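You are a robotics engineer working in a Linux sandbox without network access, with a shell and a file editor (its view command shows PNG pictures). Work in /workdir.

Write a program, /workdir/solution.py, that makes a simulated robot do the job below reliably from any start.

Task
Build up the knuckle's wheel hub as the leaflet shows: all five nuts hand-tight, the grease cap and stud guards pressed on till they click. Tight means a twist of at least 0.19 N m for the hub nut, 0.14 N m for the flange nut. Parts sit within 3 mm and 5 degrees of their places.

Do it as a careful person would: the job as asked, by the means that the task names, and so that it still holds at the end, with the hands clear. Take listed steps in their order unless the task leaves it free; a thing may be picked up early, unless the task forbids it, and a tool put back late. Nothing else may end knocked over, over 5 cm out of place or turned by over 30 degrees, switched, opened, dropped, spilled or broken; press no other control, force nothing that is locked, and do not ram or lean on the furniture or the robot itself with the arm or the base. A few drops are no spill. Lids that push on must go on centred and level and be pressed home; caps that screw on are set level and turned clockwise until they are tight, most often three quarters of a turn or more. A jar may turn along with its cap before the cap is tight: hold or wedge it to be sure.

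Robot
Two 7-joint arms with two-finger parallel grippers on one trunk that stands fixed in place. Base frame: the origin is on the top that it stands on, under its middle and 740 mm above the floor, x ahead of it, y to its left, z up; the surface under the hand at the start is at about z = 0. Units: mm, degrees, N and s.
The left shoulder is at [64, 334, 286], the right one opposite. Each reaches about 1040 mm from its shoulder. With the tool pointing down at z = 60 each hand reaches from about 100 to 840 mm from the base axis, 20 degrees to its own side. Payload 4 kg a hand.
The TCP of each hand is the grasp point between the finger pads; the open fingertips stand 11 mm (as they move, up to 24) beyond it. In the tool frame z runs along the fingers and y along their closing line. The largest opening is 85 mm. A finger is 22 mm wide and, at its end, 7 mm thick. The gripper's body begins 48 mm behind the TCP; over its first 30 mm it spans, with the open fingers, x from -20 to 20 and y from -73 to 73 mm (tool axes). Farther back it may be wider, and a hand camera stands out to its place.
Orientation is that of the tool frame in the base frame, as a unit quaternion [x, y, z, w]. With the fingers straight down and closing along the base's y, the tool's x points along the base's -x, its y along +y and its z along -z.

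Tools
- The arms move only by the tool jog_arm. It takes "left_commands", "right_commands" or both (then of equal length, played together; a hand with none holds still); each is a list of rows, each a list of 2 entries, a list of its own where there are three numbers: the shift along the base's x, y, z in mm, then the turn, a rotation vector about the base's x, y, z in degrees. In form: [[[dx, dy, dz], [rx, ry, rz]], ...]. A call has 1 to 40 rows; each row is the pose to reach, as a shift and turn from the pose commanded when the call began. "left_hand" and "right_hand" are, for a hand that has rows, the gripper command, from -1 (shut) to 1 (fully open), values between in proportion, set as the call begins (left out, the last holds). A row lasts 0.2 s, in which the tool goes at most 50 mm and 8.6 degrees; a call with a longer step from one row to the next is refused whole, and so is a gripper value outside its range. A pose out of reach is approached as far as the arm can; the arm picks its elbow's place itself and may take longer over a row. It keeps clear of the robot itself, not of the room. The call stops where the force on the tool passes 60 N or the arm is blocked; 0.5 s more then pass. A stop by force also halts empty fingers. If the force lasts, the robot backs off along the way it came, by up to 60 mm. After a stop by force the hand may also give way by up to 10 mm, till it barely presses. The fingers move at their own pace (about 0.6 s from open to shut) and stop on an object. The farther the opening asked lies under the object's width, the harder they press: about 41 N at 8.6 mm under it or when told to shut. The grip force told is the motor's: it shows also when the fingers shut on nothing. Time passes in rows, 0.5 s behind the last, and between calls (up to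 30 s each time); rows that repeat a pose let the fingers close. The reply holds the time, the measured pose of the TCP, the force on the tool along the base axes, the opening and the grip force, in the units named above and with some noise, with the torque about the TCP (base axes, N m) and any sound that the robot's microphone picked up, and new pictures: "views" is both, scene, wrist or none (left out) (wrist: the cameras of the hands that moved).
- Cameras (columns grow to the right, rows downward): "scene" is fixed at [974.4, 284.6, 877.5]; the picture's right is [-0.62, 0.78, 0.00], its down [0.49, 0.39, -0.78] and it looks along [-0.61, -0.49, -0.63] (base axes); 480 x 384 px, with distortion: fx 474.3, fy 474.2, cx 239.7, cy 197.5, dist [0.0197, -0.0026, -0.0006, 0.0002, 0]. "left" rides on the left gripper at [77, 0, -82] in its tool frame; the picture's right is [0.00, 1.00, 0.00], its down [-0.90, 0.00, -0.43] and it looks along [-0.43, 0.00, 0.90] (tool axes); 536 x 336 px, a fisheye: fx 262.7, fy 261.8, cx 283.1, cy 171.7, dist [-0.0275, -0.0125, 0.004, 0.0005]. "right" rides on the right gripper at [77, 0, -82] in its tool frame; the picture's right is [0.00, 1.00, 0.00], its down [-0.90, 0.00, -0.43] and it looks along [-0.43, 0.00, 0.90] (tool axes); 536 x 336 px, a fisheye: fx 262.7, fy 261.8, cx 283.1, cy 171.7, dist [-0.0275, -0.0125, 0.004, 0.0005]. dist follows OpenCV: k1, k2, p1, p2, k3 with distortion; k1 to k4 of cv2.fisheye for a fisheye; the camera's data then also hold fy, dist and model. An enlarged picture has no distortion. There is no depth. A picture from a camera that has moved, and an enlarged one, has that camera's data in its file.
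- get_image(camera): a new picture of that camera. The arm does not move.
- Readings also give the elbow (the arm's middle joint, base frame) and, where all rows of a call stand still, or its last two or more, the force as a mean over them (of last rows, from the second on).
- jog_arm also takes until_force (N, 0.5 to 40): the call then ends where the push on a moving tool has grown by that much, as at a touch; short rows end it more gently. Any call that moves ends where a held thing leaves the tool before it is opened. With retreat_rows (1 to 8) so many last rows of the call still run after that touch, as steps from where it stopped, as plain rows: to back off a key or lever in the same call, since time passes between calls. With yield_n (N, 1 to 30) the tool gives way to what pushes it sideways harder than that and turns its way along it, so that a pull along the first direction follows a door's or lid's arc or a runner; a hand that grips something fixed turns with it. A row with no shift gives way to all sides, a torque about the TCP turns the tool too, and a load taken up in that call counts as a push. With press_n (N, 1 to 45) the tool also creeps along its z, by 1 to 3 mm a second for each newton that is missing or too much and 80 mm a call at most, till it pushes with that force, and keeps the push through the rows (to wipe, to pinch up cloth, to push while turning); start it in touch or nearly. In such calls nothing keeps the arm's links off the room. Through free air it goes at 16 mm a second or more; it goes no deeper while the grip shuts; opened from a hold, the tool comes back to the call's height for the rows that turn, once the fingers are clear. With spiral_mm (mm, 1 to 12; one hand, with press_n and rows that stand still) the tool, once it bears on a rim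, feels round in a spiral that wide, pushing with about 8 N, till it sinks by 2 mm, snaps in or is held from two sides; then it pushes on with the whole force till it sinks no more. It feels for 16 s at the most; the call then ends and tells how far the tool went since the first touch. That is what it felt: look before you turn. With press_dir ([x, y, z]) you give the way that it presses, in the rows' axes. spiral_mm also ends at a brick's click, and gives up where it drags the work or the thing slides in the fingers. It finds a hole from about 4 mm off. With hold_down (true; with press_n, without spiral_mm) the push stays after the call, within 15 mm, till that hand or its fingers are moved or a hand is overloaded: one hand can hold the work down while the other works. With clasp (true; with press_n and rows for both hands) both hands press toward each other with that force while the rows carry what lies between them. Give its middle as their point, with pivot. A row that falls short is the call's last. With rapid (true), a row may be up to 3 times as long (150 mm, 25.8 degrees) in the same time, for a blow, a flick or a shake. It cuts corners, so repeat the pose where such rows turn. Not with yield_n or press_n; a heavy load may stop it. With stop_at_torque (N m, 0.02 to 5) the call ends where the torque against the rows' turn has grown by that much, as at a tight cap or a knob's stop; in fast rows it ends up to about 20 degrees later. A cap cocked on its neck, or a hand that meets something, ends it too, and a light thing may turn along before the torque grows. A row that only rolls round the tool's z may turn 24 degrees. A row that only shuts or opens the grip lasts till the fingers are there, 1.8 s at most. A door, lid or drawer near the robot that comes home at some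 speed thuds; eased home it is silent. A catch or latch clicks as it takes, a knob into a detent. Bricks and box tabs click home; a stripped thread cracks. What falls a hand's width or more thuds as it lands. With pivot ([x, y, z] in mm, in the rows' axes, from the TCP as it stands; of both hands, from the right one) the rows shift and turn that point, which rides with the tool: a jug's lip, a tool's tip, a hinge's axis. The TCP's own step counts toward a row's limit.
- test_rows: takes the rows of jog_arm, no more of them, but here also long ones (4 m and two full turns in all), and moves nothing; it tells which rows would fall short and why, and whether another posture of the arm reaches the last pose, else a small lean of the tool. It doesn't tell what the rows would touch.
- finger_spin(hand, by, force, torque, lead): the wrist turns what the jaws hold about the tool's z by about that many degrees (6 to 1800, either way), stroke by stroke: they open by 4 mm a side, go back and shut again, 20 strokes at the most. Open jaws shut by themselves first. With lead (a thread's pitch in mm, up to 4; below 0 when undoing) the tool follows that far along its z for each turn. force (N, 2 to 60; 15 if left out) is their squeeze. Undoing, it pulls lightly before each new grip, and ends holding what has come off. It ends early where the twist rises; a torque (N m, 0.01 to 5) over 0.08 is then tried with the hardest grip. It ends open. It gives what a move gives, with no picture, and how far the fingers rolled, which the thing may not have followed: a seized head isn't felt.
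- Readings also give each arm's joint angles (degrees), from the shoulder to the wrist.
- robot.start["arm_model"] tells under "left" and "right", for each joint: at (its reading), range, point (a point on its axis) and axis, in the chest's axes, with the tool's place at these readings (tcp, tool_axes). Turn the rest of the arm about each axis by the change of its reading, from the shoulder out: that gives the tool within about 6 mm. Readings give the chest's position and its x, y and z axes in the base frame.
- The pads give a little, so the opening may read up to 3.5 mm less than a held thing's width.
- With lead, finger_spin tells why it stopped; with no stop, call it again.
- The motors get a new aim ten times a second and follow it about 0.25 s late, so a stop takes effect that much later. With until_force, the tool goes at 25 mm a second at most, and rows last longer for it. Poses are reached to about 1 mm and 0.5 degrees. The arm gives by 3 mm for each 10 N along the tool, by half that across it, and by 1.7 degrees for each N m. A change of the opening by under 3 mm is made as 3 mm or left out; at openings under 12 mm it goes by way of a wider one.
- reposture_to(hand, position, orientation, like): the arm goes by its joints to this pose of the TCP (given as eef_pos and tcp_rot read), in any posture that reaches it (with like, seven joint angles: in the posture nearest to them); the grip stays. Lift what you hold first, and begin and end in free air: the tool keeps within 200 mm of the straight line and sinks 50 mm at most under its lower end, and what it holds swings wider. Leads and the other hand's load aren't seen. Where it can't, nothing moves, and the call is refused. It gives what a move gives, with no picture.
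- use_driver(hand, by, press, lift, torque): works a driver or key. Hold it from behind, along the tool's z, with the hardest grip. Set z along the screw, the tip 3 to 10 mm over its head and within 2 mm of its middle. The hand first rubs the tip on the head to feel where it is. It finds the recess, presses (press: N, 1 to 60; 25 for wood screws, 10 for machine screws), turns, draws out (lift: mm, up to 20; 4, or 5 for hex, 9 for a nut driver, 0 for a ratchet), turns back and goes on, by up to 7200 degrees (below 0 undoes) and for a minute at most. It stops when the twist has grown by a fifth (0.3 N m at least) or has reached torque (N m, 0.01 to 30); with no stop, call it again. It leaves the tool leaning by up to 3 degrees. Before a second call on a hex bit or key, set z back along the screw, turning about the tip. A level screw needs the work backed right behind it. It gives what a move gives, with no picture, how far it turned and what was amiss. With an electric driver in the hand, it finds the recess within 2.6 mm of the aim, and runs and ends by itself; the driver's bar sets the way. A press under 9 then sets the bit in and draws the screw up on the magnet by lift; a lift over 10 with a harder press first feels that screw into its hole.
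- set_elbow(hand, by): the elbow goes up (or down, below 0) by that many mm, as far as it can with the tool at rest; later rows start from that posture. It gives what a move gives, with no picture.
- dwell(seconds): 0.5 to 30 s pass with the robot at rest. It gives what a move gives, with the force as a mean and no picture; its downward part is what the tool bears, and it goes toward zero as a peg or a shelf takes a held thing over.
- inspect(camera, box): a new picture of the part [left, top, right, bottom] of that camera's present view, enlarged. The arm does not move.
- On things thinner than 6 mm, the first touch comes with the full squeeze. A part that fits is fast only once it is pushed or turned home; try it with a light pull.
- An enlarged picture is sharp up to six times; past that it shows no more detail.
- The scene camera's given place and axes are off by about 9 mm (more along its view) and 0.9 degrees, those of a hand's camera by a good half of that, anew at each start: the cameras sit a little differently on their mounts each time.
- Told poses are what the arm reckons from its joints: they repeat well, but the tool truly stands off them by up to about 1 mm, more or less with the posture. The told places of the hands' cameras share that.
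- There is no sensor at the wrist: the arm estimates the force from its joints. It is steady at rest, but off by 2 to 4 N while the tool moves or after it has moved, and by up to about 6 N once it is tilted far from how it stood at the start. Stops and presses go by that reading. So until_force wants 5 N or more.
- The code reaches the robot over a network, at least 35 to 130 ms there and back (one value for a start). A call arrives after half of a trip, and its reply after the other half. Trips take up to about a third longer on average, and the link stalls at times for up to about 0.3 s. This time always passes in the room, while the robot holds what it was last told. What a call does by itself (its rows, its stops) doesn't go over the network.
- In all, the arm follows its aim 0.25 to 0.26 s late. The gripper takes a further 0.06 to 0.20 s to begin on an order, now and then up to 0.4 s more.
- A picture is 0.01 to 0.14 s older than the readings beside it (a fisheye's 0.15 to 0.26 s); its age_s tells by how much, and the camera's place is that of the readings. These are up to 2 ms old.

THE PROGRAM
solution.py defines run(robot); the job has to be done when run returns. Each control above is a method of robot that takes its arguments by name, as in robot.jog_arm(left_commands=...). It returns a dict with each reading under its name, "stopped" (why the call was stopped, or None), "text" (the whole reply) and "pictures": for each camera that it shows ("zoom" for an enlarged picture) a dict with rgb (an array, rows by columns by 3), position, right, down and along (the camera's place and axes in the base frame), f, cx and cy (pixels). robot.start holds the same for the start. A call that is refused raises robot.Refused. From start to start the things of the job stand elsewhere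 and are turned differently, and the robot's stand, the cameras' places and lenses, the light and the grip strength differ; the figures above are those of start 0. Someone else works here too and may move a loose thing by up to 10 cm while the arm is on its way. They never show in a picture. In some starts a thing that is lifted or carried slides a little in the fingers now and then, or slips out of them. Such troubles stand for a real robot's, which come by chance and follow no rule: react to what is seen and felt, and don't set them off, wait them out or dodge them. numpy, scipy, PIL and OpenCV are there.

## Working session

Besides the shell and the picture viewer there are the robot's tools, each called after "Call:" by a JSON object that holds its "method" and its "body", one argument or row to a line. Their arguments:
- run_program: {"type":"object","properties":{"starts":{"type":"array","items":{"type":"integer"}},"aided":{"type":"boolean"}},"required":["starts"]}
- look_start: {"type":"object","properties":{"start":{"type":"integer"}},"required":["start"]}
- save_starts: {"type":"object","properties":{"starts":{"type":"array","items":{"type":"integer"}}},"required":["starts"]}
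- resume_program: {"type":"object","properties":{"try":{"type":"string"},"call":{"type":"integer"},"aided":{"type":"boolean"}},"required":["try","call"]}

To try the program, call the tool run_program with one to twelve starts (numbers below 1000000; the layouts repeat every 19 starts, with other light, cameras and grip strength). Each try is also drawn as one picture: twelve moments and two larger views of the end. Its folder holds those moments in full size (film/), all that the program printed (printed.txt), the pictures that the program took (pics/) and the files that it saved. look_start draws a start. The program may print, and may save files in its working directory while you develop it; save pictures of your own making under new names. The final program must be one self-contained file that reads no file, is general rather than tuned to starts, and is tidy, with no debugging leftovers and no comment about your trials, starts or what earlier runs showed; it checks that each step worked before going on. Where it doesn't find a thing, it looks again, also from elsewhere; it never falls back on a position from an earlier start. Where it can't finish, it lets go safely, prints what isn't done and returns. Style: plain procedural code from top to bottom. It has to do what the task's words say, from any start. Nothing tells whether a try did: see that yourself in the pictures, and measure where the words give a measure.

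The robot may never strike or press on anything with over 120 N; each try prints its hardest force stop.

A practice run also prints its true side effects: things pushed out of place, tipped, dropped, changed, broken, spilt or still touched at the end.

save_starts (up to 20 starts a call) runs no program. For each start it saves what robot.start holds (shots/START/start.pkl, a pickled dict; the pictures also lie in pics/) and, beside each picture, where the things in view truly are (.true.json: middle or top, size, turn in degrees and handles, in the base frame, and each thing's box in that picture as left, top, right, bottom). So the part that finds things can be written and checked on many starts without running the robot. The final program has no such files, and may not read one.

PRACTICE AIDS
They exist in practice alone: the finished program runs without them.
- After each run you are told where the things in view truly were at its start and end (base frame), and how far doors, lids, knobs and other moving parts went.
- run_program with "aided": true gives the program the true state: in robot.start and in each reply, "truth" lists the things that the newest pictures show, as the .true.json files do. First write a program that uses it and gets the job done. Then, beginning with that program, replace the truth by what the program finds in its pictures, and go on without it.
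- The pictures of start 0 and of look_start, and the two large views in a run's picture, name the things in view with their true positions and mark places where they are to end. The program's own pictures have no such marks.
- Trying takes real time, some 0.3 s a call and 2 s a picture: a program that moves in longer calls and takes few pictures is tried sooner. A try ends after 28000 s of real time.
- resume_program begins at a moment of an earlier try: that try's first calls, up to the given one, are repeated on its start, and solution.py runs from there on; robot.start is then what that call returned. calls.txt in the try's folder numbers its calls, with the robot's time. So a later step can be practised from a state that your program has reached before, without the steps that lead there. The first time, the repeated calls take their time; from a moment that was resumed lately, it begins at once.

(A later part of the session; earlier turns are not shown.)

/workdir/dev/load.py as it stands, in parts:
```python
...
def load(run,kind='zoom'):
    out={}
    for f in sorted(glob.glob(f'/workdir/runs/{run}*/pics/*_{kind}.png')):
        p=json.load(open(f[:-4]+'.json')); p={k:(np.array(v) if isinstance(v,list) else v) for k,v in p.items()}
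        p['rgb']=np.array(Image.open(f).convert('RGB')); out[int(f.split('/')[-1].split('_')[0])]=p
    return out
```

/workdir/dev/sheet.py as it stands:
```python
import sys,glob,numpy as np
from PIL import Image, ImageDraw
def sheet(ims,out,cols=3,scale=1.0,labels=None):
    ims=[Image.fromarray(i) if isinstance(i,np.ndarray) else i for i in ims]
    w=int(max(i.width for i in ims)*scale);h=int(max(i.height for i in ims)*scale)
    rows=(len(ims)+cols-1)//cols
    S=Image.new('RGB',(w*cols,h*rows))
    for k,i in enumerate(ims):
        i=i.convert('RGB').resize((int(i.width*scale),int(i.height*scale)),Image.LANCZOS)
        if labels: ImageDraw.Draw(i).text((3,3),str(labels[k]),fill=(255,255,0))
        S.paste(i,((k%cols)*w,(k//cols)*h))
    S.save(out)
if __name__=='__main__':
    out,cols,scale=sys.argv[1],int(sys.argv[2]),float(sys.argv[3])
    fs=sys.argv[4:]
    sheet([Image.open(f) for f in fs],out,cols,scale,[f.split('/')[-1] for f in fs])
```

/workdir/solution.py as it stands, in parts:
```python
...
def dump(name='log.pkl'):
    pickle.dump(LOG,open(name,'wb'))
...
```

View /workdir/v/a.png

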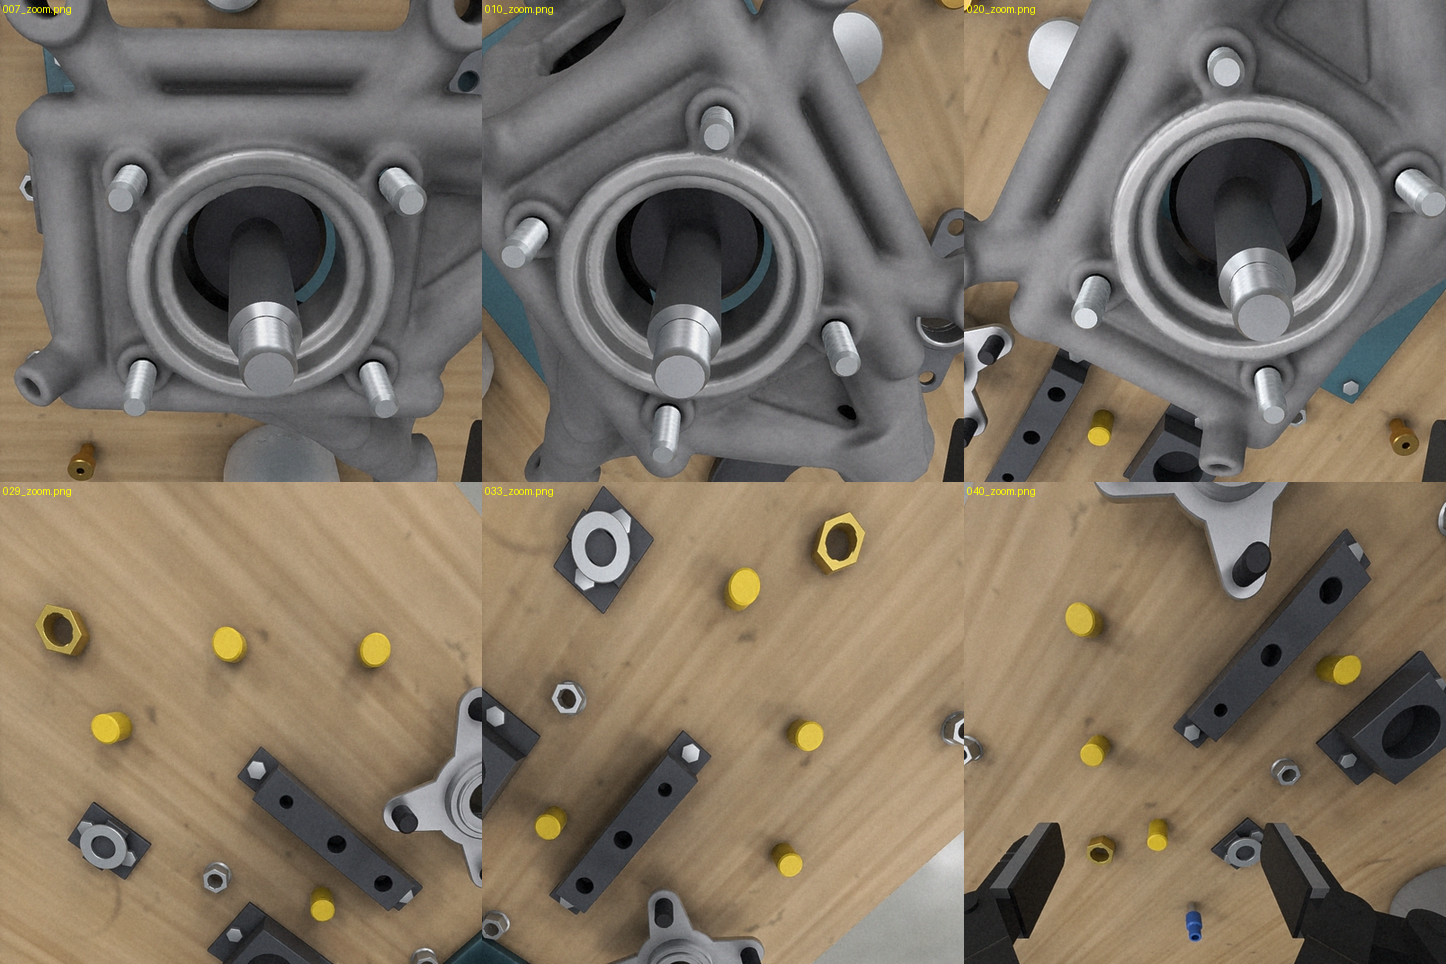

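View /workdir/v/b.png

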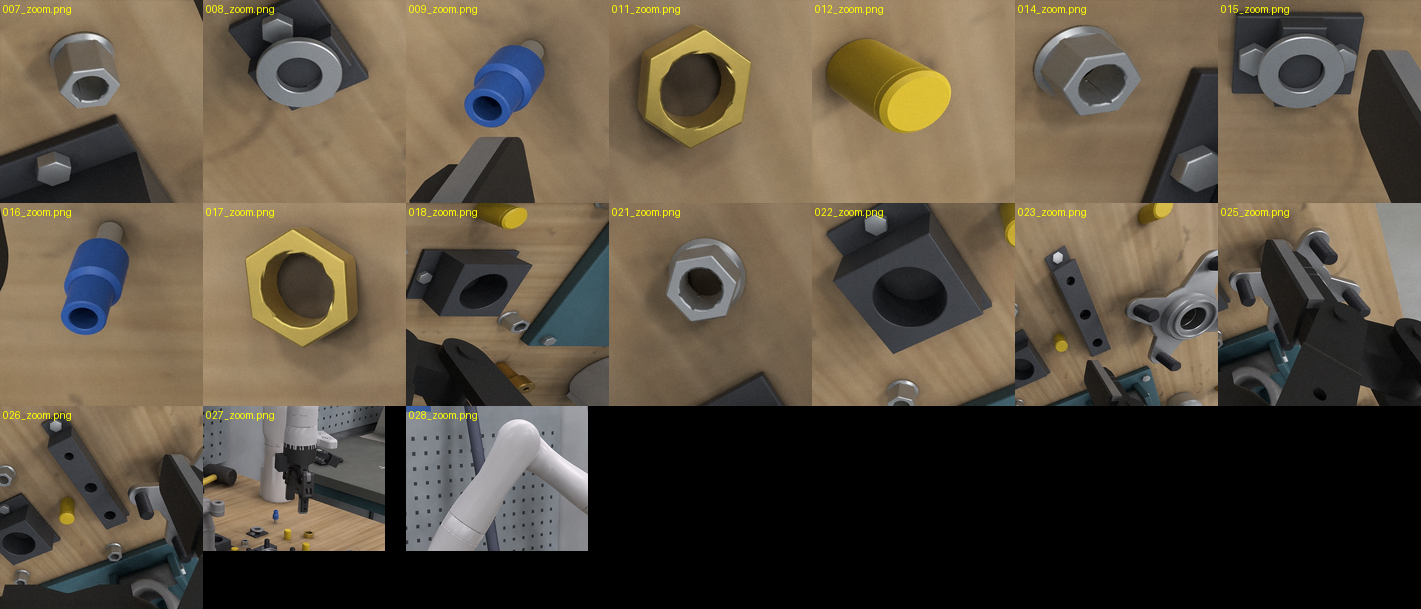

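```bash
cd /workdir; python3 - <<'E'
import pickle,numpy as np
np.set_printoptions(precision=2,suppress=True,linewidth=150)
s=pickle.load(open('shots/1/start.pkl','rb'))
print(s.keys())
m=s['arm_model']
from scipy.spatial.transform import Rotation as Rot
for h in ('left','right'):
    a=m[h]; print(a.keys())
    J=a['joints']
    # zero configuration
    P=[np.array(j['point'],float) for j in J]; A=[np.array(j['axis'],float) for j in J]; T=np.array(a['tcp'],float); X=np.array(a['tool_axes'],float)
    for i in range(6,-1,-1):
        R=Rot.from_rotvec(-A[i]/np.linalg.norm(A[i])*J[i]['at'],degrees=True)
        for k in range(i+1,7): P[k]=P[i]+R.apply(P[k]-P[i]); A[k]=R.apply(A[k])
        T=P[i]+R.apply(T-P[i]); X=R.apply(X)
    for i in range(7): print(h,i+1,P[i],A[i],J[i]['range'])
    print(T,X)
E
cut -c1-220 runs/008_start1/printed.txt | head -24; head -8 runs/008_start1/calls.txt | cut -c1-200
```

```text
dict_keys(['stopped', 'text', 'clock', 'left_eef_pos', 'left_tcp_rot', 'left_force', 'left_torque', 'left_opening', 'left_gripper_force', 'left_joint angles', 'left_elbow', 'right_eef_pos', 'right_tcp_rot', 'right_force', 'right_torque', 'right_opening', 'right_gripper_force', 'right_joint angles', 'right_elbow', 'chest position', 'chest axes', 'pictures', 'arm_model'])
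dict_keys(['at', 'range', 'point', 'axis', 'slides', 'tcp', 'tool_axes'])
repost left [330, 300, 350] -> [329.7, 300.4, 349.8] [1.0, 0.001, 0.001, 0.002] [-6.3, -5.3, -10.7, 103.5, -1.1, 81.6, -4.3] [18.9, 330.9, 705.0] None 7.8
repost right [330, -290, 420] -> [329.4, -290.2, 420.3] [1.0, 0.001, 0.0, 0.003] [10.1, -5.6, 1.4, 91.0, 0.4, 94.7, -8.6] [21.0, -342.2, 704.8] None 16.1
move right [ 267.  -215.5  349. ] -> [267.3, -215.4, 348.8] [1.0, -0.001, 0.001, -0.003] [15.7, -10.3, -9.9, 107.7, -2.0, 82.3, -25.3] [-12.1, -355.8, 699.8] [-0.2, -1.0, 0.5] 85.1 None 17.9
move right [ 328.2 -215.5  335.8] -> [328.6, -215.3, 335.3] [0.966, 0.001, -0.26, 0.001] [10.0, 19.1, -7.0, 86.0, -6.4, 104.0, -17.1] [195.9, -312.0, 684.0] [-1.1, 0.6, -0.7] 85.1 None 20.1
move right [ 290.8 -184.6  343.7] -> [290.9, -184.6, 344.0] [0.853, 0.492, -0.151, 0.087] [20.8, 9.9, -22.5, 93.1, 9.3, 97.1, 15.8] [126.9, -311.1, 701.0] [-0.8, 0.3, 0.3] 85.1 None 23.0
move right [ 266.6 -201.9  348.2] -> [266.6, -201.9, 348.2] [0.537, 0.839, -0.047, 0.075] [17.6, -7.7, -22.0, 106.1, 7.0, 83.5, 74.5] [5.9, -353.0, 702.9] [-0.5, 0.8, 0.3] 85.1 None 25.8
move right [ 245.8 -157.1  330.6] -> [245.8, -157.1, 331.0] [0.511, 0.806, -0.161, 0.251] [36.8, 11.5, -41.0, 102.7, 27.2, 97.9, 32.7] [127.9, -288.0, 699.0] [-1.5, -0.4, 1.1] 85.1 None 27.9
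move right [ 242.1 -197.7  343.7] -> [241.8, -197.9, 343.1] [0.256, 0.951, -0.045, 0.167] [36.0, -14.8, -19.6, 114.5, 15.3, 78.2, 91.9] [-25.1, -398.9, 692.3] [-0.3, -0.8, 1.2] 85.1 None 30.4
move right [ 288.7 -249.2  343.3] -> [289.0, -248.8, 344.1] [0.532, 0.837, 0.067, -0.109] [21.0, -6.9, 16.6, 107.7, -11.8, 84.4, 112.2] [17.0, -353.1, 704.0] [-0.5, 1.1, -0.6] 85.1 None 33.3
move right [ 330 -290  420] -> [329.1, -290.5, 420.0] [0.866, 0.499, 0.004, 0.002] [16.4, -6.2, 7.1, 91.6, 0.8, 94.1, 50.6] [18.1, -347.9, 704.1] [-1.5, 0.5, -0.6] 85.1 None 35.6
move right [ 419.  -234.   335.2] -> [419.9, -233.8, 334.1] [0.996, 0.001, -0.091, -0.002] [18.7, 16.0, 8.2, 83.6, -4.3, 90.8, -10.3] [171.8, -298.0, 689.9] [-1.4, 1.1, -0.3] 85.1 None 38.5
move right [ 401.9 -239.7  336. ] -> [401.9, -239.3, 336.5] [0.819, 0.574, 0.002, -0.001] [13.2, 6.1, -1.4, 94.6, 0.0, 79.3, 55.4] [105.1, -325.1, 704.0] [0.1, -0.3, 0.5] 85.1 None 41.6
move right [ 401.9 -228.3  336. ] -> [402.1, -228.7, 336.1] [0.819, -0.574, 0.001, 0.0] [22.4, 6.3, 6.9, 94.4, -0.7, 79.3, -85.5] [105.8, -317.1, 704.0] [-0.4, -0.4, 0.1] 85.1 None 46.6
move right [ 419.  -364.   335.2] -> [418.5, -363.8, 334.7] [0.996, 0.0, -0.088, 0.0] [1.1, 14.3, 7.9, 85.7, -0.8, 90.2, 6.8] [165.0, -333.0, 693.1] [-0.4, 0.2, 0.8] 85.1 None 49.7
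move right [ 401.9 -369.7  336. ] -> [402.0, -370.1, 336.6] [0.82, 0.572, 0.002, 0.0] [-6.4, 4.7, 0.7, 96.2, -0.2, 78.9, 76.9] [93.1, -339.1, 705.0] [0.2, 0.9, 1.2] 85.1 None 52.9
move right [ 401.9 -358.3  336. ] -> [402.1, -357.9, 335.7] [0.82, -0.572, 0.0, -0.002] [1.7, 4.5, 7.3, 96.6, -0.7, 78.9, -64.1] [94.0, -334.2, 704.9] [-1.5, -0.4, 0.6] 85.1 None 57.8
move right [ 323.9 -330.   449.5] -> [323.8, -329.9, 449.7] [0.818, -0.576, 0.0, 0.001] [4.3, -6.3, 3.9, 86.2, 0.5, 100.2, -70.7] [14.9, -339.0, 704.2] [-0.6, -0.8, 0.4] 85.1 None 60.0
move right [ 344.9 -300.   449.5] -> [345.0, -299.7, 449.2] [1.0, 0.001, -0.002, 0.001] [10.6, -3.2, 4.4, 83.5, 0.3, 99.9, -6.1] [38.9, -338.9, 706.0] [-0.5, -0.4, 0.8] 85.1 None 63.1
move right [ 313.  -268.1  449.5] -> [313.0, -269.2, 450.2] [0.708, 0.707, 0.002, -0.002] [23.3, -7.1, 8.6, 86.7, 0.8, 100.2, 75.2] [14.9, -354.9, 702.9] [-0.5, -1.2, 0.0] 85.1 None 66.9
move right [ 420 -290  420] -> [420.5, -289.8, 419.5] [0.866, 0.501, -0.002, 0.0] [17.8, 6.7, 13.5, 78.8, -1.4, 94.9, 55.7] [109.8, -319.9, 704.0] [-1.4, 0.4, -0.8] 85.1 None 68.5
move right [450 -40 300] -> [449.1, -39.3, 300.0] [1.0, -0.001, -0.001, 0.001] [47.9, 25.2, 18.0, 76.1, -7.6, 80.1, -30.3] [185.9, -200.0, 666.0] [-1.2, -1.0, -0.2] 85.1 None 70.8
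repost left [450, 230, 420] -> [450.1, 230.3, 420.3] [0.611, 0.613, -0.354, 0.353] [-35.5, 19.1, -16.4, 92.2, -50.0, 94.3, -63.5] [167.1, 413.0, 684.0] None 74.6
move right [450 -40 300] -> [450.7, -39.7, 299.4] [0.708, -0.706, 0.002, 0.001] [60.9, 27.9, 40.0, 76.6, -17.3, 81.7, -111.6] [163.0, -158.1, 655.9] [-0.1, -0.1, 0.3] 17.3 None 78.5
1 7.8 s reposture_to
2 16.1 s reposture_to
3 17.9 s jog_arm
4 18.1 s inspect
5 20.1 s jog_arm
6 20.2 s inspect
7 23.0 s jog_arm
8 23.1 s inspectTraceback (most recent call last):
  File "<stdin>", line 9, in <module>
KeyError: 'joints'
```

```bash
cd /workdir; python3 - <<'E'
import pickle,numpy as np
np.set_printoptions(precision=2,suppress=True,linewidth=150)
s=pickle.load(open('shots/1/start.pkl','rb'))
m=s['arm_model']
from scipy.spatial.transform import Rotation as Rot
for h in ('left','right'):
    a=m[h]
    P=[np.array(j,float) for j in a['point']]; A=[np.array(j,float) for j in a['axis']]; T=np.array(a['tcp'],float); X=np.array(a['tool_axes'],float)
    for i in range(6,-1,-1):
        R=Rot.from_rotvec(-A[i]/np.linalg.norm(A[i])*a['at'][i],degrees=True)
        for k in range(i+1,7): P[k]=P[i]+R.apply(P[k]-P[i]); A[k]=R.apply(A[k])
        T=P[i]+R.apply(T-P[i]); X=R.apply(X)
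    for i in range(7): print(h,i+1,P[i],A[i],a['range'][i])
    print(T,X.ravel())
b=np.array([[pickle.load(open(f'shots/{k}/start.pkl','rb'))['arm_model'][h]['point'][0] for h in ('left','right')] for k in range(19)]); print(b.min(0),b.max(0))
E
```

```text
left 1 [  60.   330.  -128.3] [ 0.  0. -1.] [-175.0, 175.0]
left 2 [ 60.01 335.38   0.  ] [0. 1. 0.] [-126.0, 126.0]
left 3 [ 60.   341.79 210.43] [-0.  0.  1.] [-175.0, 175.0]
left 4 [ 59.98 335.4  420.77] [ 0.  1. -0.] [2.0, 145.0]
left 5 [ 59.99 329.   629.26] [0. 0. 1.] [-175.0, 175.0]
left 6 [ 59.95 328.87 735.17] [-0.  1. -0.] [-117.0, 117.0]
left 7 [ 59.99 328.62 902.67] [0. 0. 1.] [-175.0, 175.0]
[  60.03  328.55 1044.67] [-1. -0.  0.  0. -1.  0.  0.  0.  1.]
right 1 [  60.  -330.  -128.3] [0. 0. 1.] [-175.0, 175.0]
right 2 [  60.01 -335.35    0.  ] [-0.  1.  0.] [-126.0, 126.0]
right 3 [  60.01 -341.76  210.42] [-0. -0. -1.] [-175.0, 175.0]
right 4 [  59.97 -335.39  420.82] [-0.  1. -0.] [2.0, 145.0]
right 5 [  59.98 -329.    629.35] [ 0.  0. -1.] [-175.0, 175.0]
right 6 [  60.04 -328.79  735.22] [-0.  1. -0.] [-117.0, 117.0]
right 7 [  60.02 -328.61  902.62] [ 0.  0. -1.] [-175.0, 175.0]
[  59.97 -328.6  1044.72] [-1. -0. -0.  0. -1. -0. -0. -0.  1.]
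[[  60.   330.  -128.3]
 [  60.  -330.  -128.3]] [[  60.   330.  -128.3]
 [  60.  -330.  -128.3]]
```

```bash
mkdir -p /workdir/src && cd /workdir && cat > src/10_motion.py <<'E'
# ---------------------------------------------------------------- frames

def turn(axis, degrees):
    """Rotation matrix about an axis."""
    axis = np.asarray(axis, float)
    return Rot.from_rotvec(axis / np.linalg.norm(axis) * degrees, degrees=True).as_matrix()


def frame(place=(0, 0, 0), axes=np.eye(3)):
    pose = np.eye(4)
    pose[:3, :3], pose[:3, 3] = axes, place
    return pose


def upright(x, y, z=0.0, yaw=0.0):
    return frame([x, y, z], turn(Z, yaw))


def facing_down(yaw, lean=0.0):
    """Tool axes with the camera toward yaw and the wrist leaning that way by lean."""
    return turn(Z, yaw) @ turn(Y, lean) @ FLIP


def shifted(pose, shift):
    return frame(pose[:3, 3] + shift, pose[:3, :3])


def placed(pose, points):
    return np.asarray(points, float) @ pose[:3, :3].T + pose[:3, 3]


def wrapped(degrees, period=360.0):
    return (degrees + period / 2) % period - period / 2


def heading(vector):
    return np.degrees(np.arctan2(vector[1], vector[0]))


def angle_between(a, b):
    return np.degrees(np.arctan2(np.linalg.norm(np.cross(a, b)), np.dot(a, b)))


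def tipping(start, end):
    """The shortest rotation that takes one direction into another."""
    axis = np.cross(start, end)
    if np.linalg.norm(axis) < 1e-9:
        axis = np.cross(start, X if abs(start[0]) < 0.9 else Y)
    return turn(axis, angle_between(start, end))


def gap(a, b):
    """Distance and angle between two poses."""
    return np.linalg.norm(a[:3, 3] - b[:3, 3]), np.degrees(Rot.from_matrix(a[:3, :3].T @ b[:3, :3]).magnitude())


# ---------------------------------------------------------------- arms

def act(control, **arguments):
    reply = getattr(world['robot'], control)(**arguments)
    readings.update(reply)
    return reply


def tool(hand):
    return frame(readings[hand + '_eef_pos'], Rot.from_quat(readings[hand + '_tcp_rot']).as_matrix())


def opening(hand):
    return readings[hand + '_opening']


def tip_reach(width):
    """How far the fingertips stand beyond the TCP at this opening."""
    return 24.2 - 0.94 * (57.15 - np.sqrt(57.15 ** 2 - (width / 2 - 4.9) ** 2))


def wrist_of(pose):
    return pose[:3, 3] - WRIST_TO_TCP * pose[:3, 2]


def joints_for(hand, pose):
    """Joint angles with the elbow up, and the least room to a joint limit in degrees."""
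    side = 1 if hand == 'right' else -1
    reach = wrist_of(pose) - SHOULDER[hand]
    length, swing = np.linalg.norm(reach), heading(reach)
    if not 200 < length < UPPER_ARM + FOREARM - 3:
        return None, -90.0
    lift = np.degrees(np.arccos((UPPER_ARM ** 2 + length ** 2 - FOREARM ** 2) / (2 * UPPER_ARM * length)))
    bend = np.degrees(np.arccos((length ** 2 - UPPER_ARM ** 2 - FOREARM ** 2) / (2 * UPPER_ARM * FOREARM)))
    pitch = angle_between(Z, reach) - lift
    rest = (turn(Z, swing) @ turn(Y, pitch + bend)).T @ pose[:3, :3] @ turn(Z, 180)
    twist = wrapped(heading(rest[:, 2]), 180.0)
    rest = turn(Z, -twist) @ rest
    nod = np.degrees(np.arctan2(rest[0, 2], rest[2, 2]))
    roll = heading((turn(Y, -nod) @ rest)[:, 0])
    angles = np.array([side * swing, pitch, 0, bend, -side * twist, nod, -side * roll])
    return angles, np.min(JOINT_LIMITS - np.abs(angles))


def arm_terms(hand, pose):
    """A pose as the arm sees it: swing, reach and height of the wrist, lean and roll of the tool."""
    reach = wrist_of(pose) - SHOULDER[hand]
    swing = heading(reach)
    axes = turn(Z, -swing) @ pose[:3, :3]
    lean = tipping(-Z, axes[:, 2])
    return np.array([swing, np.hypot(*reach[:2]), reach[2], *Rot.from_matrix(lean).as_rotvec()[:2],
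                     heading((lean.T @ axes)[:, 0])])


def pose_from(hand, terms):
    axes = turn(Z, terms[0]) @ Rot.from_rotvec([terms[3], terms[4], 0]).as_matrix() @ facing_down(terms[5])
    wrist = SHOULDER[hand] + turn(Z, terms[0]) @ [terms[1], 0, terms[2]]
    return frame(wrist + WRIST_TO_TCP * axes[:, 2], axes)


def line(start, end, step=46.0, swing=8.0):
    """Poses along the straight way from start to end."""
    distance, angle = gap(start, end)
    count = int(max(1, np.ceil(distance / step), np.ceil(angle / swing)))
    spin = Rot.from_matrix(end[:3, :3] @ start[:3, :3].T).as_rotvec()
    return [frame(start[:3, 3] + (end[:3, 3] - start[:3, 3]) * k / count,
                  Rot.from_rotvec(spin * k / count).as_matrix() @ start[:3, :3]) for k in range(1, count + 1)]


def arc(hand, start, end):
    """Poses round the shoulder from start to end; the last joint never passes its limit."""
    a, b = arm_terms(hand, start), arm_terms(hand, end)
    count = max(1, len(line(start, end)))
    while True:
        poses = [start] + [pose_from(hand, a + (b - a) * k / count) for k in range(1, count + 1)]
        steps = np.array([gap(p, q) for p, q in zip(poses, poses[1:])]).max(0) / [47.0, 8.2]
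        if steps.max() <= 1:
            return poses[1:]
        count = int(np.ceil(count * steps.max()))


def follow(hand, poses, width=None, **options):
    """Takes the tool through the poses. Gives the last reply; a stop ends the way."""
    if width is not None:
        options[hand + '_hand'] = float(np.clip(width / 42.5 - 1, -1, 1))
    start = tool(hand)
    for first in range(0, len(poses), 40):
        rows = [[(pose[:3, 3] - start[:3, 3]).tolist(),
                 Rot.from_matrix(pose[:3, :3] @ start[:3, :3].T).as_rotvec(degrees=True).tolist()]
                for pose in poses[first:first + 40]]
        reply = act('jog_arm', **{hand + '_commands': rows}, **options)
        if reply['stopped']:
            break
        start = poses[first + len(rows) - 1]
    return reply


def go(hand, pose, step=46.0, rest=0, **options):
    return follow(hand, line(tool(hand), pose, step) + [pose] * rest, **options)


def set_jaws(hand, width):
    return follow(hand, [tool(hand)], width)


def reposture(hand, pose):
    return act('reposture_to', hand=hand, position=pose[:3, 3].tolist(),
               orientation=Rot.from_matrix(pose[:3, :3]).as_quat().tolist(), like=joints_for(hand, pose)[0].tolist())
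E
cat > src/00_head.py <<'E'
import cv2
import numpy as np
from scipy.optimize import least_squares
from scipy.spatial import cKDTree
from scipy.spatial.transform import Rotation as Rot

X, Y, Z = np.eye(3)
FLIP = np.diag([1.0, -1.0, -1.0])

SHOULDER = {'left': np.array([60.0, 330.0, 285.7]), 'right': np.array([60.0, -330.0, 285.7])}
UPPER_ARM, FOREARM, WRIST_TO_TCP = 420.8, 314.4, 309.5
JOINT_LIMITS = np.array([175, 126, 175, 145, 175, 117, 175])

world = {}
readings = {}

E
cat > dev/mech_common.py <<'E'

import pickle
LOG=[]
_act=act
def act(control,**a):
    r=_act(control,**a)
    if control not in('inspect','get_image'):
        h=a.get('hand') or ('left' if 'left_commands' in a else 'right')
        extra={k:v for k,v in a.items() if not k.endswith('commands') and k not in('hand','like','position','orientation')}
        world['n']=world.get('n',0)+1
        print(world['n'],control,extra,'t',r['clock'],r[h+'_eef_pos'],'F',r[h+'_force'],'T',r[h+'_torque'],'op',r[h+'_opening'],r[h+'_gripper_force'],'q',np.round(r[h+'_joint angles']).astype(int).tolist(),'STOP' if r['stopped'] else '',r['stopped'] or '')
        if control=='finger_spin' or any(k in a for k in('press_n','until_force','stop_at_torque')):
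            print('    TEXT',' | '.join(l for l in r['text'].split('\n') if not l.startswith(('left','right','chest','clock'))))
    else: world['n']=world.get('n',0)+1
    return r
def snap(h,box=(190,110,380,300),tag=''):
    r=act('inspect',camera=h,box=list(box)); LOG.append(dict(tag=tag,hand=h,pic=r['pictures']['zoom'],state={k:v for k,v in readings.items() if k!='pictures'},box=box))
    print(world['n'],'pic',tag)
def travel(h,T,z=420,width=None):
    a=tool(h); up=shifted(a,[0,0,max(0,z-a[2,3])]); over=shifted(T,[0,0,max(0,z-T[2,3])])
    return follow(h,line(a,up)+arc(h,up,over)+line(over,T),width)
def best_yaw(h,p,yaws,lean=0):
    return max(yaws,key=lambda y:-abs(arm_terms(h,frame(p,facing_down(y,lean)))[5]))
def pick(h,P,G,w,opn,close=0,z=420,tag=''):
    T=P@G
    travel(h,shifted(T,[0,0,60]),z,opn)
    go(h,T,step=20,rest=1)
    set_jaws(h,close)
    snap(h,tag=tag+' grip')
    return np.linalg.inv(P)@tool(h)
def grip(tipz,w,yaw=0,lean=0):
    R=facing_down(yaw,lean)
    return frame(np.array([0,0,tipz])-tip_reach(w)*R[:,2],R)
K=upright(313.6,-300.2)
E
cat > dev/t1.py <<'E'
def run(robot):
    world['robot']=robot; readings.update(robot.start); h='right'
    reposture('left',frame([200,560,350],facing_down(60)))
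    reposture(h,frame([400,-290,420],facing_down(0)))
    # bush
    P=upright(485,-288); G=pick(h,P,grip(21,20),20,36,tag='bush')
    T=K@upright(90.1,67.6,217.5-20)@G
    travel(h,shifted(T,[0,0,28]),360); snap(h,tag='bush over')
    go(h,shifted(T,[0,0,22]),rest=1)
    follow(h,[tool(h)]*2,press_n=12,spiral_mm=4); snap(h,tag='bush in')
    print('expected',T[:3,3])
    set_jaws(h,34); go(h,shifted(tool(h),[0,0,50])); snap(h,(183,60,383,260),tag='bush done')
    # sensor
    P=upright(195,176,0,70); G=pick(h,P,grip(14.5,16),16,32,z=360,tag='sensor')
    ax=np.array([-0.245,0.538,0.806]); ax/=np.linalg.norm(ax)
    Q=K@frame(np.array([-39.6,83.0,232.9])-12*ax,turn(Z,114.5)@turn(Y,36.25)); T=Q@G
    travel(h,shifted(T,ax*22),380); snap(h,tag='sensor over')
    go(h,shifted(T,ax*14),rest=1)
    follow(h,[tool(h)]*2,press_n=12,spiral_mm=4); snap(h,tag='sensor in')
    print('expected',T[:3,3])
    set_jaws(h,30); go(h,shifted(tool(h),ax*50)); snap(h,(183,60,383,260),tag='sensor done')
    # shield
    P=upright(255.0,-596.5,0,-2); a=170
    G=upright(98*np.cos(np.radians(a)),98*np.sin(np.radians(a)))@grip(3.5,2,a+90)
    G=pick(h,P,G,2,24,z=400,tag='shield')
    go(h,shifted(tool(h),[0,0,30]),rest=3); snap(h,(33,0,533,336),tag='shield lifted')
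    T=K@upright(0,0,228.3,90)@G
    travel(h,shifted(T,[0,0,80]),370); snap(h,(33,0,533,336),tag='shield over')
    go(h,shifted(T,[0,0,28]),rest=2); snap(h,(33,0,533,336),tag='shield near')
    follow(h,[tool(h)]*2,press_n=8,spiral_mm=4); snap(h,(33,0,533,336),tag='shield in')
    print('expected',T[:3,3])
    set_jaws(h,20); go(h,shifted(tool(h),[0,0,150])); snap(h,(33,0,533,336),tag='shield done')
    pickle.dump(LOG,open('log.pkl','wb'))
E
cat src/00_head.py src/10_motion.py dev/mech_common.py dev/t1.py > solution.py
python3 - <<'E'
import sys; sys.path.insert(0,'/workdir')
from solution import *
np.set_printoptions(precision=1,suppress=True)
T=frame([450.1, 230.3, 420.3],Rot.from_quat([0.611, 0.613, -0.354, 0.353]).as_matrix()); print(joints_for('left',T), gap(T,pose_from('left',arm_terms('left',T))))
T=frame([245.8, -157.1, 331.0],Rot.from_quat([0.511, 0.806, -0.161, 0.251]).as_matrix()); print(joints_for('right',T), gap(T,pose_from('right',arm_terms('right',T))))
P=upright(255.0,-596.5,0,-2); a=170
G=upright(98*np.cos(np.radians(a)),98*np.sin(np.radians(a)))@grip(3.5,2,a+90)
print((P@G)[:3,3],joints_for('right',P@G),joints_for('right',K@upright(0,0,228.3,90)@G),joints_for('right',frame([195,176,360],facing_down(70))))
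E
```

```text
(array([-23.4,  18.1,   0. ,  92.5, -53.5,  98.3, -60.5]), np.float64(18.65587392666103)) (np.float64(9.845568954283847e-14), np.float64(2.2728714529839108e-14))
(array([ 71.5,   8.1,   0. , 103.8,  23.1,  94.5,  40.1]), np.float64(22.534421461464675)) (np.float64(6.355287432313019e-14), np.float64(8.732614067598307e-15))
[ 159.1 -576.1   27.6] (array([-68.1,  30.7,   0. , 140.1,  -0. ,   9.2, -33.9]), np.float64(4.939452781391083)) (array([-15.7,  -4.9,   0. , 121.3,  -0. ,  63.6,   5.7]), np.float64(23.746588068551105)) (array([75.1, 29.9,  0. , 56.6, -0. , 93.5, -5.1]), np.float64(23.521488077863083))
```

Call:
{"method": "run_program", "body": {
  "starts": [1]
}}

```text
start 1: the program ran to its end; ended at 88 s after 41 calls; force stops 0; side effects: none; picture: runs/009_start1/film.png
truly, at the start (base frame, mm): splash shield middle [242.0, -581.0, 8.0], turned -2.0 degrees; bearing unit middle [405.0, -465.0, 24.0], turned -82.0 degrees; grease seal middle [410.0, -659.0, 4.0], turned 4.0 degrees; wheel hub middle [409.0, -74.0, 38.0], turned 98.0 degrees; hub washer middle [215.0, 85.0, 14.0], turned 90.0 degrees; guide bush middle [485.0, -288.0, 15.0], turned -124.0 degrees; guide bush middle [80.0, -175.0, 15.0], turned 135.0 degrees; speed sensor middle [195.0, 176.0, 19.0], turned 60.0 degrees; flange nut middle [158.0, -145.0, 7.0], turned 40.0 degrees; flange nut middle [244.0, 10.0, 7.0], turned -170.0 degrees; flange nut middle [294.0, -160.0, 7.0], turned -123.0 degrees; flange nut middle [450.0, 162.0, 7.0], turned -13.0 degrees; hub nut middle [314.0, 173.0, 7.0], turned -91.0 degrees; grease cap middle [420.0, -288.0, 12.0], turned -62.0 degrees; stud guard middle [281.0, -61.0, 13.0], turned 10.0 degrees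; stud guard middle [373.0, 92.0, 13.0], turned 174.0 degrees
truly, at the end (base frame, mm): splash shield middle [299.0, -315.0, 237.0], turned 90.0 degrees; bearing unit middle [405.0, -465.0, 24.0], turned -82.0 degrees; grease seal middle [410.0, -659.0, 4.0], turned 4.0 degrees; wheel hub middle [409.0, -74.0, 38.0], turned 98.0 degrees; hub washer middle [215.0, 85.0, 14.0], turned 90.0 degrees; guide bush middle [405.0, -234.0, 220.0], turned -124.0 degrees; guide bush middle [80.0, -175.0, 15.0], turned 135.0 degrees; speed sensor middle [274.0, -213.0, 237.0], turned 101.0 degrees; flange nut middle [158.0, -145.0, 7.0], turned 40.0 degrees; flange nut middle [244.0, 10.0, 7.0], turned -170.0 degrees; flange nut middle [294.0, -160.0, 7.0], turned -123.0 degrees; flange nut middle [450.0, 162.0, 7.0], turned -13.0 degrees; hub nut middle [314.0, 173.0, 7.0], turned -91.0 degrees; grease cap middle [420.0, -288.0, 12.0], turned -62.0 degrees; stud guard middle [281.0, -61.0, 13.0], turned 10.0 degrees; stud guard middle [373.0, 92.0, 13.0], turned 174.0 degrees
P stopped in row 2 (right hand): it sank and bears again, or is held from two sides; the commanded pose is now the measured one
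    TEXT the right tool went since the first touch: [2.4, -1.8, -2.7] | stopped in row 2 (right hand): it sank and bears again, or is held from two sides; the commanded pose is now the measured one
23 pic sensor in
expected [ 267.78887077 -203.16330444  254.63025525]
24 jog_arm {'right_hand': -0.2941176470588235} t 55.5 [269.7, -203.8, 253.2] F [-0.7, -0.4, 1.2] T [0.28, 0.12, 0.14] op 30.4 0.1 q [38, 13, -29, 116, 29, 82, 34]  
25 jog_arm {} t 56.5 [257.6, -176.7, 293.9] F [-0.3, -0.5, -0.5] T [0.24, -0.04, -0.08] op 30.4 0.0 q [41, 12, -31, 108, 27, 91, 35]  
26 pic sensor done
27 jog_arm {'right_hand': -0.43529411764705883} t 64.7 [158.7, -576.7, 87.8] F [-1.1, -0.9, 0.3] T [0.16, -0.05, -0.03] op 24.3 0.1 q [-44, 20, 31, 138, -24, 27, -8]  
28 jog_arm {} t 66.3 [159.3, -575.5, 27.1] F [0.1, -0.2, 0.7] T [0.09, 0.09, 0.12] op 24.3 0.1 q [-58, 31, 14, 140, -38, 12, 6]  
29 jog_arm {'right_hand': -1.0} t 67.5 [159.2, -575.5, 27.0] F [0.1, -0.4, 0.6] T [-0.05, 0.16, 0.13] op 3.2 30.2 q [-58, 31, 14, 140, -38, 12, 6]  
30 pic shield grip
31 jog_arm {} t 69.1 [159.0, -575.0, 56.7] F [-0.8, 0.1, -2.6] T [-0.06, 0.13, 0.02] op 3.2 29.7 q [-49, 26, 24, 140, -32, 20, 0]  
32 pic shield lifted
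33 jog_arm {} t 73.8 [296.3, -396.6, 335.6] F [-1.0, 0.9, -1.1] T [-0.26, -0.02, 0.05] op 3.2 29.9 q [2, -10, 15, 110, 2, 80, 3]  
34 pic shield over
35 jog_arm {} t 75.4 [296.2, -397.2, 283.0] F [-1.2, 0.4, -1.3] T [-0.18, -0.08, 0.23] op 3.2 30.0 q [2, -7, 15, 118, 2, 70, 3]  
36 pic shield near
37 jog_arm {'press_n': 8, 'spiral_mm': 4} t 84.8 [295.6, -398.9, 248.0] F [-0.4, -1.1, 0.6] T [0.06, 0.17, 0.08] op 3.2 29.6 q [-3, -3, 22, 122, -7, 64, 17] STOP stopped in row 2 (right hand): it sank and bears again, or is held from two sides; the commanded pose is now the measured one
    TEXT the right tool went since the first touch: [-0.7, -1.6, -6.5] | stopped in row 2 (right hand): it sank and bears again, or is held from two sides; the commanded pose is now the measured one
38 pic shield in
expected [ 295.95616442 -396.67453066  255.3       ]
39 jog_arm {'right_hand': -0.5294117647058824} t 86.2 [295.9, -399.1, 247.6] F [0.7, -1.8, 1.7] T [0.1, 0.15, 0.15] op 19.8 0.0 q [-3, -3, 22, 122, -7, 64, 17]  
40 jog_arm {} t 87.6 [295.4, -398.4, 397.0] F [0.1, -0.5, 0.2] T [0.0, 0.06, -0.05] op 19.8 0.0 q [-2, -9, 20, 98, -4, 92, 10]  
41 pic shield done
```

```bash
cd /workdir; sed -n 1,32p runs/009_start1/printed.txt | cut -c1-260; python3 dev/sheet.py v/a.png 5 0.55 runs/009_start1/pics/*zoom.png
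```

```text
1 reposture_to {} t 7.6 [200.1, 560.0, 350.1] F [0.9, -0.5, -0.3] T [0.15, 0.35, 0.35] op 85.1 0.1 q [-57, -6, 2, 104, 0, 82, -1]  
2 reposture_to {} t 15.9 [400.3, -290.4, 419.8] F [-0.7, 0.5, 0.5] T [-0.12, 0.12, 0.16] op 85.1 0.1 q [12, 4, 6, 82, 0, 94, -6]  
3 jog_arm {'right_hand': -0.15294117647058825} t 18.9 [484.8, -287.2, 104.9] F [-1.4, -0.8, 0.3] T [0.2, -0.12, 0.06] op 36.5 0.0 q [6, 31, 0, 107, 0, 42, -5]  
4 jog_arm {} t 20.3 [484.9, -288.2, 44.7] F [-0.8, -0.2, 1.0] T [0.18, -0.01, 0.11] op 36.5 0.1 q [6, 38, 0, 110, 0, 32, -5]  
5 jog_arm {'right_hand': -1.0} t 21.3 [484.9, -288.2, 45.1] F [-1.0, -0.2, 0.9] T [0.24, 0.02, 0.06] op 19.5 33.8 q [6, 38, 0, 110, 0, 33, -5]  
6 pic bush grip
7 jog_arm {} t 24.6 [402.5, -233.0, 270.8] F [-0.1, -0.1, 0.0] T [0.03, 0.15, 0.02] op 19.5 33.6 q [12, 9, -4, 104, 1, 67, -16]  
8 pic bush over
9 jog_arm {} t 25.8 [404.5, -234.2, 268.2] F [-2.5, -2.4, 6.7] T [-0.19, 0.03, 0.04] op 19.5 33.5 q [12, 9, -4, 104, 1, 67, -16]  
10 jog_arm {'press_n': 12, 'spiral_mm': 4} t 28.5 [404.7, -234.5, 249.6] F [-2.0, 0.4, 2.0] T [0.06, -0.18, 0.15] op 19.5 33.7 q [12, 10, -4, 107, 1, 62, -16] STOP stopped in row 2 (right hand): it sank and bears again, or is held from two sides; the commanded
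    TEXT the right tool went since the first touch: [0.1, -0.4, -18.4] | stopped in row 2 (right hand): it sank and bears again, or is held from two sides; the commanded pose is now the measured one
11 pic bush in
expected [ 403.6 -232.8  242.6]
12 jog_arm {'right_hand': -0.19999999999999996} t 29.6 [404.7, -234.5, 249.6] F [-1.8, 0.3, 1.7] T [0.07, -0.17, 0.17] op 33.6 0.0 q [12, 10, -4, 107, 1, 62, -16]  
13 jog_arm {} t 30.7 [404.2, -234.9, 299.9] F [0.0, -0.2, -0.9] T [0.15, 0.05, -0.04] op 33.6 0.1 q [12, 7, -4, 100, 0, 72, -16]  
14 pic bush done
15 jog_arm {'right_hand': -0.24705882352941178} t 35.5 [195.0, 176.3, 97.8] F [-1.2, 0.3, -0.5] T [0.12, -0.05, 0.11] op 33.6 0.1 q [62, 44, -23, 86, 19, 54, -20]  
16 jog_arm {} t 36.9 [194.7, 175.5, 38.5] F [-0.2, -0.3, -0.1] T [0.12, 0.17, 0.15] op 33.6 0.0 q [63, 49, -20, 89, 22, 46, -22]  
17 jog_arm {'right_hand': -1.0} t 38.1 [195.0, 175.5, 38.6] F [-0.2, -0.4, 0.1] T [0.16, 0.21, 0.18] op 15.7 33.7 q [63, 49, -20, 89, 22, 46, -22]  
18 pic sensor grip
19 jog_arm {} t 42.9 [262.6, -191.4, 273.1] F [-1.2, -0.8, 0.4] T [0.38, -0.07, 0.13] op 15.7 33.9 q [41, 12, -31, 114, 29, 86, 32]  
20 pic sensor over
21 jog_arm {} t 44.0 [264.3, -194.9, 265.7] F [-0.7, -0.1, -0.4] T [0.32, 0.09, -0.02] op 15.7 34.0 q [41, 12, -30, 115, 29, 84, 32]  
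22 jog_arm {'press_n': 12, 'spiral_mm': 4} t 54.3 [269.7, -203.8, 253.3] F [-1.8, -0.4, 1.6] T [0.28, 0.15, 0.12] op 15.7 33.8 q [38, 13, -29, 116, 29, 82, 34] STOP stopped in row 2 (right hand): it sank and bears again, or is held from two sides; the commande
    TEXT the right tool went since the first touch: [2.4, -1.8, -2.7] | stopped in row 2 (right hand): it sank and bears again, or is held from two sides; the commanded pose is now the measured one
23 pic sensor in
expected [ 267.78887077 -203.16330444  254.63025525]
24 jog_arm {'right_hand': -0.2941176470588235} t 55.5 [269.7, -203.8, 253.2] F [-0.7, -0.4, 1.2] T [0.28, 0.12, 0.14] op 30.4 0.1 q [38, 13, -29, 116, 29, 82, 34]  
25 jog_arm {} t 56.5 [257.6, -176.7, 293.9] F [-0.3, -0.5, -0.5] T [0.24, -0.04, -0.08] op 30.4 0.0 q [41, 12, -31, 108, 27, 91, 35]  
26 pic sensor done
27 jog_arm {'right_hand': -0.43529411764705883} t 64.7 [158.7, -576.7, 87.8] F [-1.1, -0.9, 0.3] T [0.16, -0.05, -0.03] op 24.3 0.1 q [-44, 20, 31, 138, -24, 27, -8]  
28 jog_arm {} t 66.3 [159.3, -575.5, 27.1] F [0.1, -0.2, 0.7] T [0.09, 0.09, 0.12] op 24.3 0.1 q [-58, 31, 14, 140, -38, 12, 6]  
```

View /workdir/v/a.png

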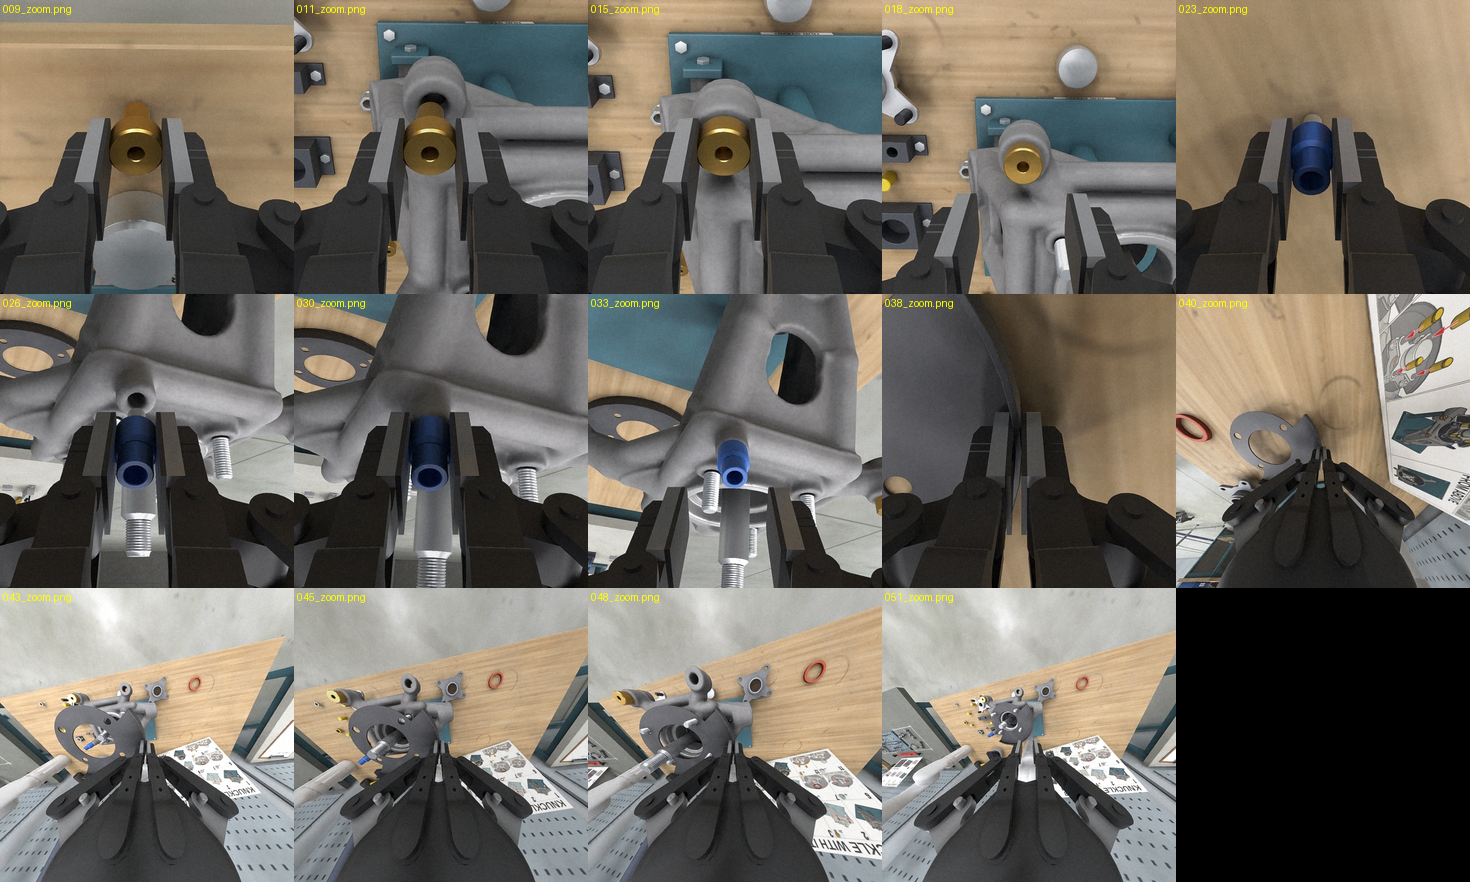

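```bash
cd /workdir; ls runs/009_start1 runs/009_start1/film; python3 -c "
from PIL import Image
i=Image.open('runs/009_start1/film.png');print(i.size)
w,h=i.size
i.crop((0,int(h*.55),w,h)).save('v/a.png')"
```

```text
runs/009_start1:
calls.txt
film
film.png
log.pkl
pics
printed.txt
solution.py

runs/009_start1/film:
00_0s.png
01_8s.png
02_16s.png
03_21s.png
04_28s.png
05_35s.png
06_43s.png
07_54s.png
08_65s.png
09_74s.png
10_85s.png
11_88s.png
(1280, 1000)
```

View /workdir/v/a.png

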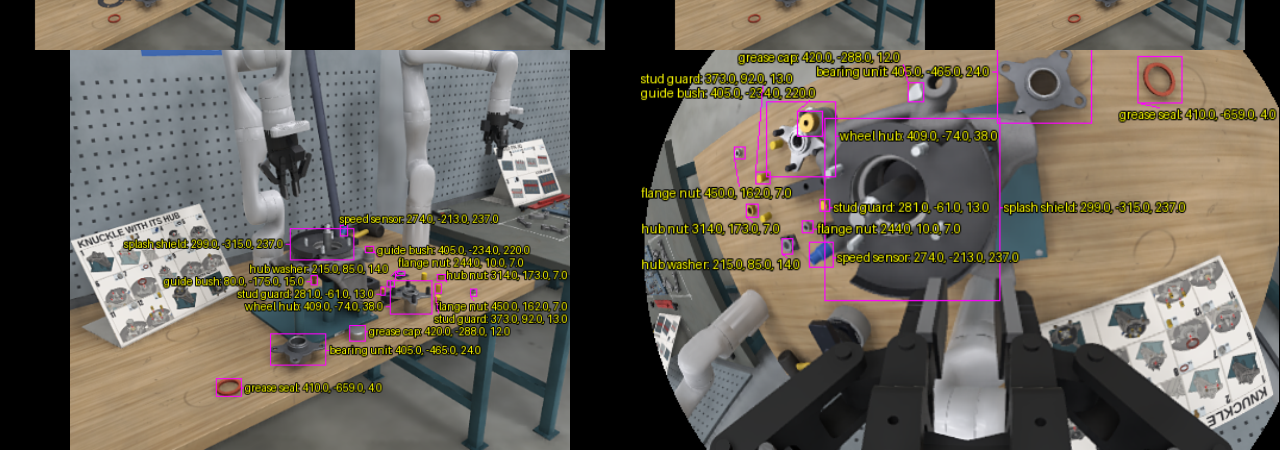

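```bash
cd /workdir; cat > dev/t2.py <<'E'
def truth(*names):
    for t in readings.get('truth',[]):
        if any(n in t['name'] for n in names) and t['centre'][2]>100: print('   TRUTH',{k:v for k,v in t.items() if k!='box'})
def run(robot):
    world['robot']=robot; readings.update(robot.start); h='right'; world['n']=41
    # side look at bush
    R=facing_down(20,45); travel(h,frame(np.array([405,-234,222])-R@([77,0,-82]+200*np.array([-.33,0,.944])),R),380); snap(h,(233,95,333,195),'bush side'); truth('bush','sensor','shield')
    # bearing
    P=upright(405,-465,0,-82); G=pick(h,P,grip(32,52,90),52,72,z=400,tag='bearing')
    T=K@upright(0,0,205.3,-90)@G
    travel(h,shifted(T,[0,0,95]),400); snap(h,(153,60,413,320),tag='bearing over')
    go(h,shifted(T,[0,0,30]),step=15,rest=1); snap(h,(153,60,413,320),tag='bearing near')
    follow(h,[tool(h)]*2,press_n=15,spiral_mm=4); snap(h,(153,60,413,320),tag='bearing in')
    print('expected',T[:3,3])
    set_jaws(h,68); go(h,shifted(tool(h),[0,0,90])); snap(h,(183,60,383,260),tag='bearing done'); truth('bearing','shield')
    for (x,y,yaw),(sx,sy) in (((244,10,-170),(35.9,42.9)),((450,162,-13),(35.9,-42.9))):
        P=upright(x,y,0,wrapped(yaw-30,60)+30); G=pick(h,P,grip(3.5,16),16,32,z=360,tag='nut')
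        T=K@upright(sx,sy,251.8,0)@G
        travel(h,shifted(T,[0,0,8]),360); snap(h,tag='nut over')
        go(h,shifted(T,[0,0,2]),rest=1)
        follow(h,[tool(h)]*2,press_n=6,spiral_mm=3); snap(h,tag='nut on'); truth('flange')
        print('expected',T[:3,3])
        for k in range(3):
            r=act('finger_spin',hand=h,by=1080,lead=1.5,torque=0.25); snap(h,tag='spun'); truth('flange')
            if r['stopped']: break
        go(h,shifted(tool(h),[0,0,60])); snap(h,(183,60,383,260),tag='nut done'); truth('flange')
    pickle.dump(LOG,open('log.pkl','wb'))
E
cat src/00_head.py src/10_motion.py dev/mech_common.py dev/t2.py > solution.py
```

```text
(no output)
```

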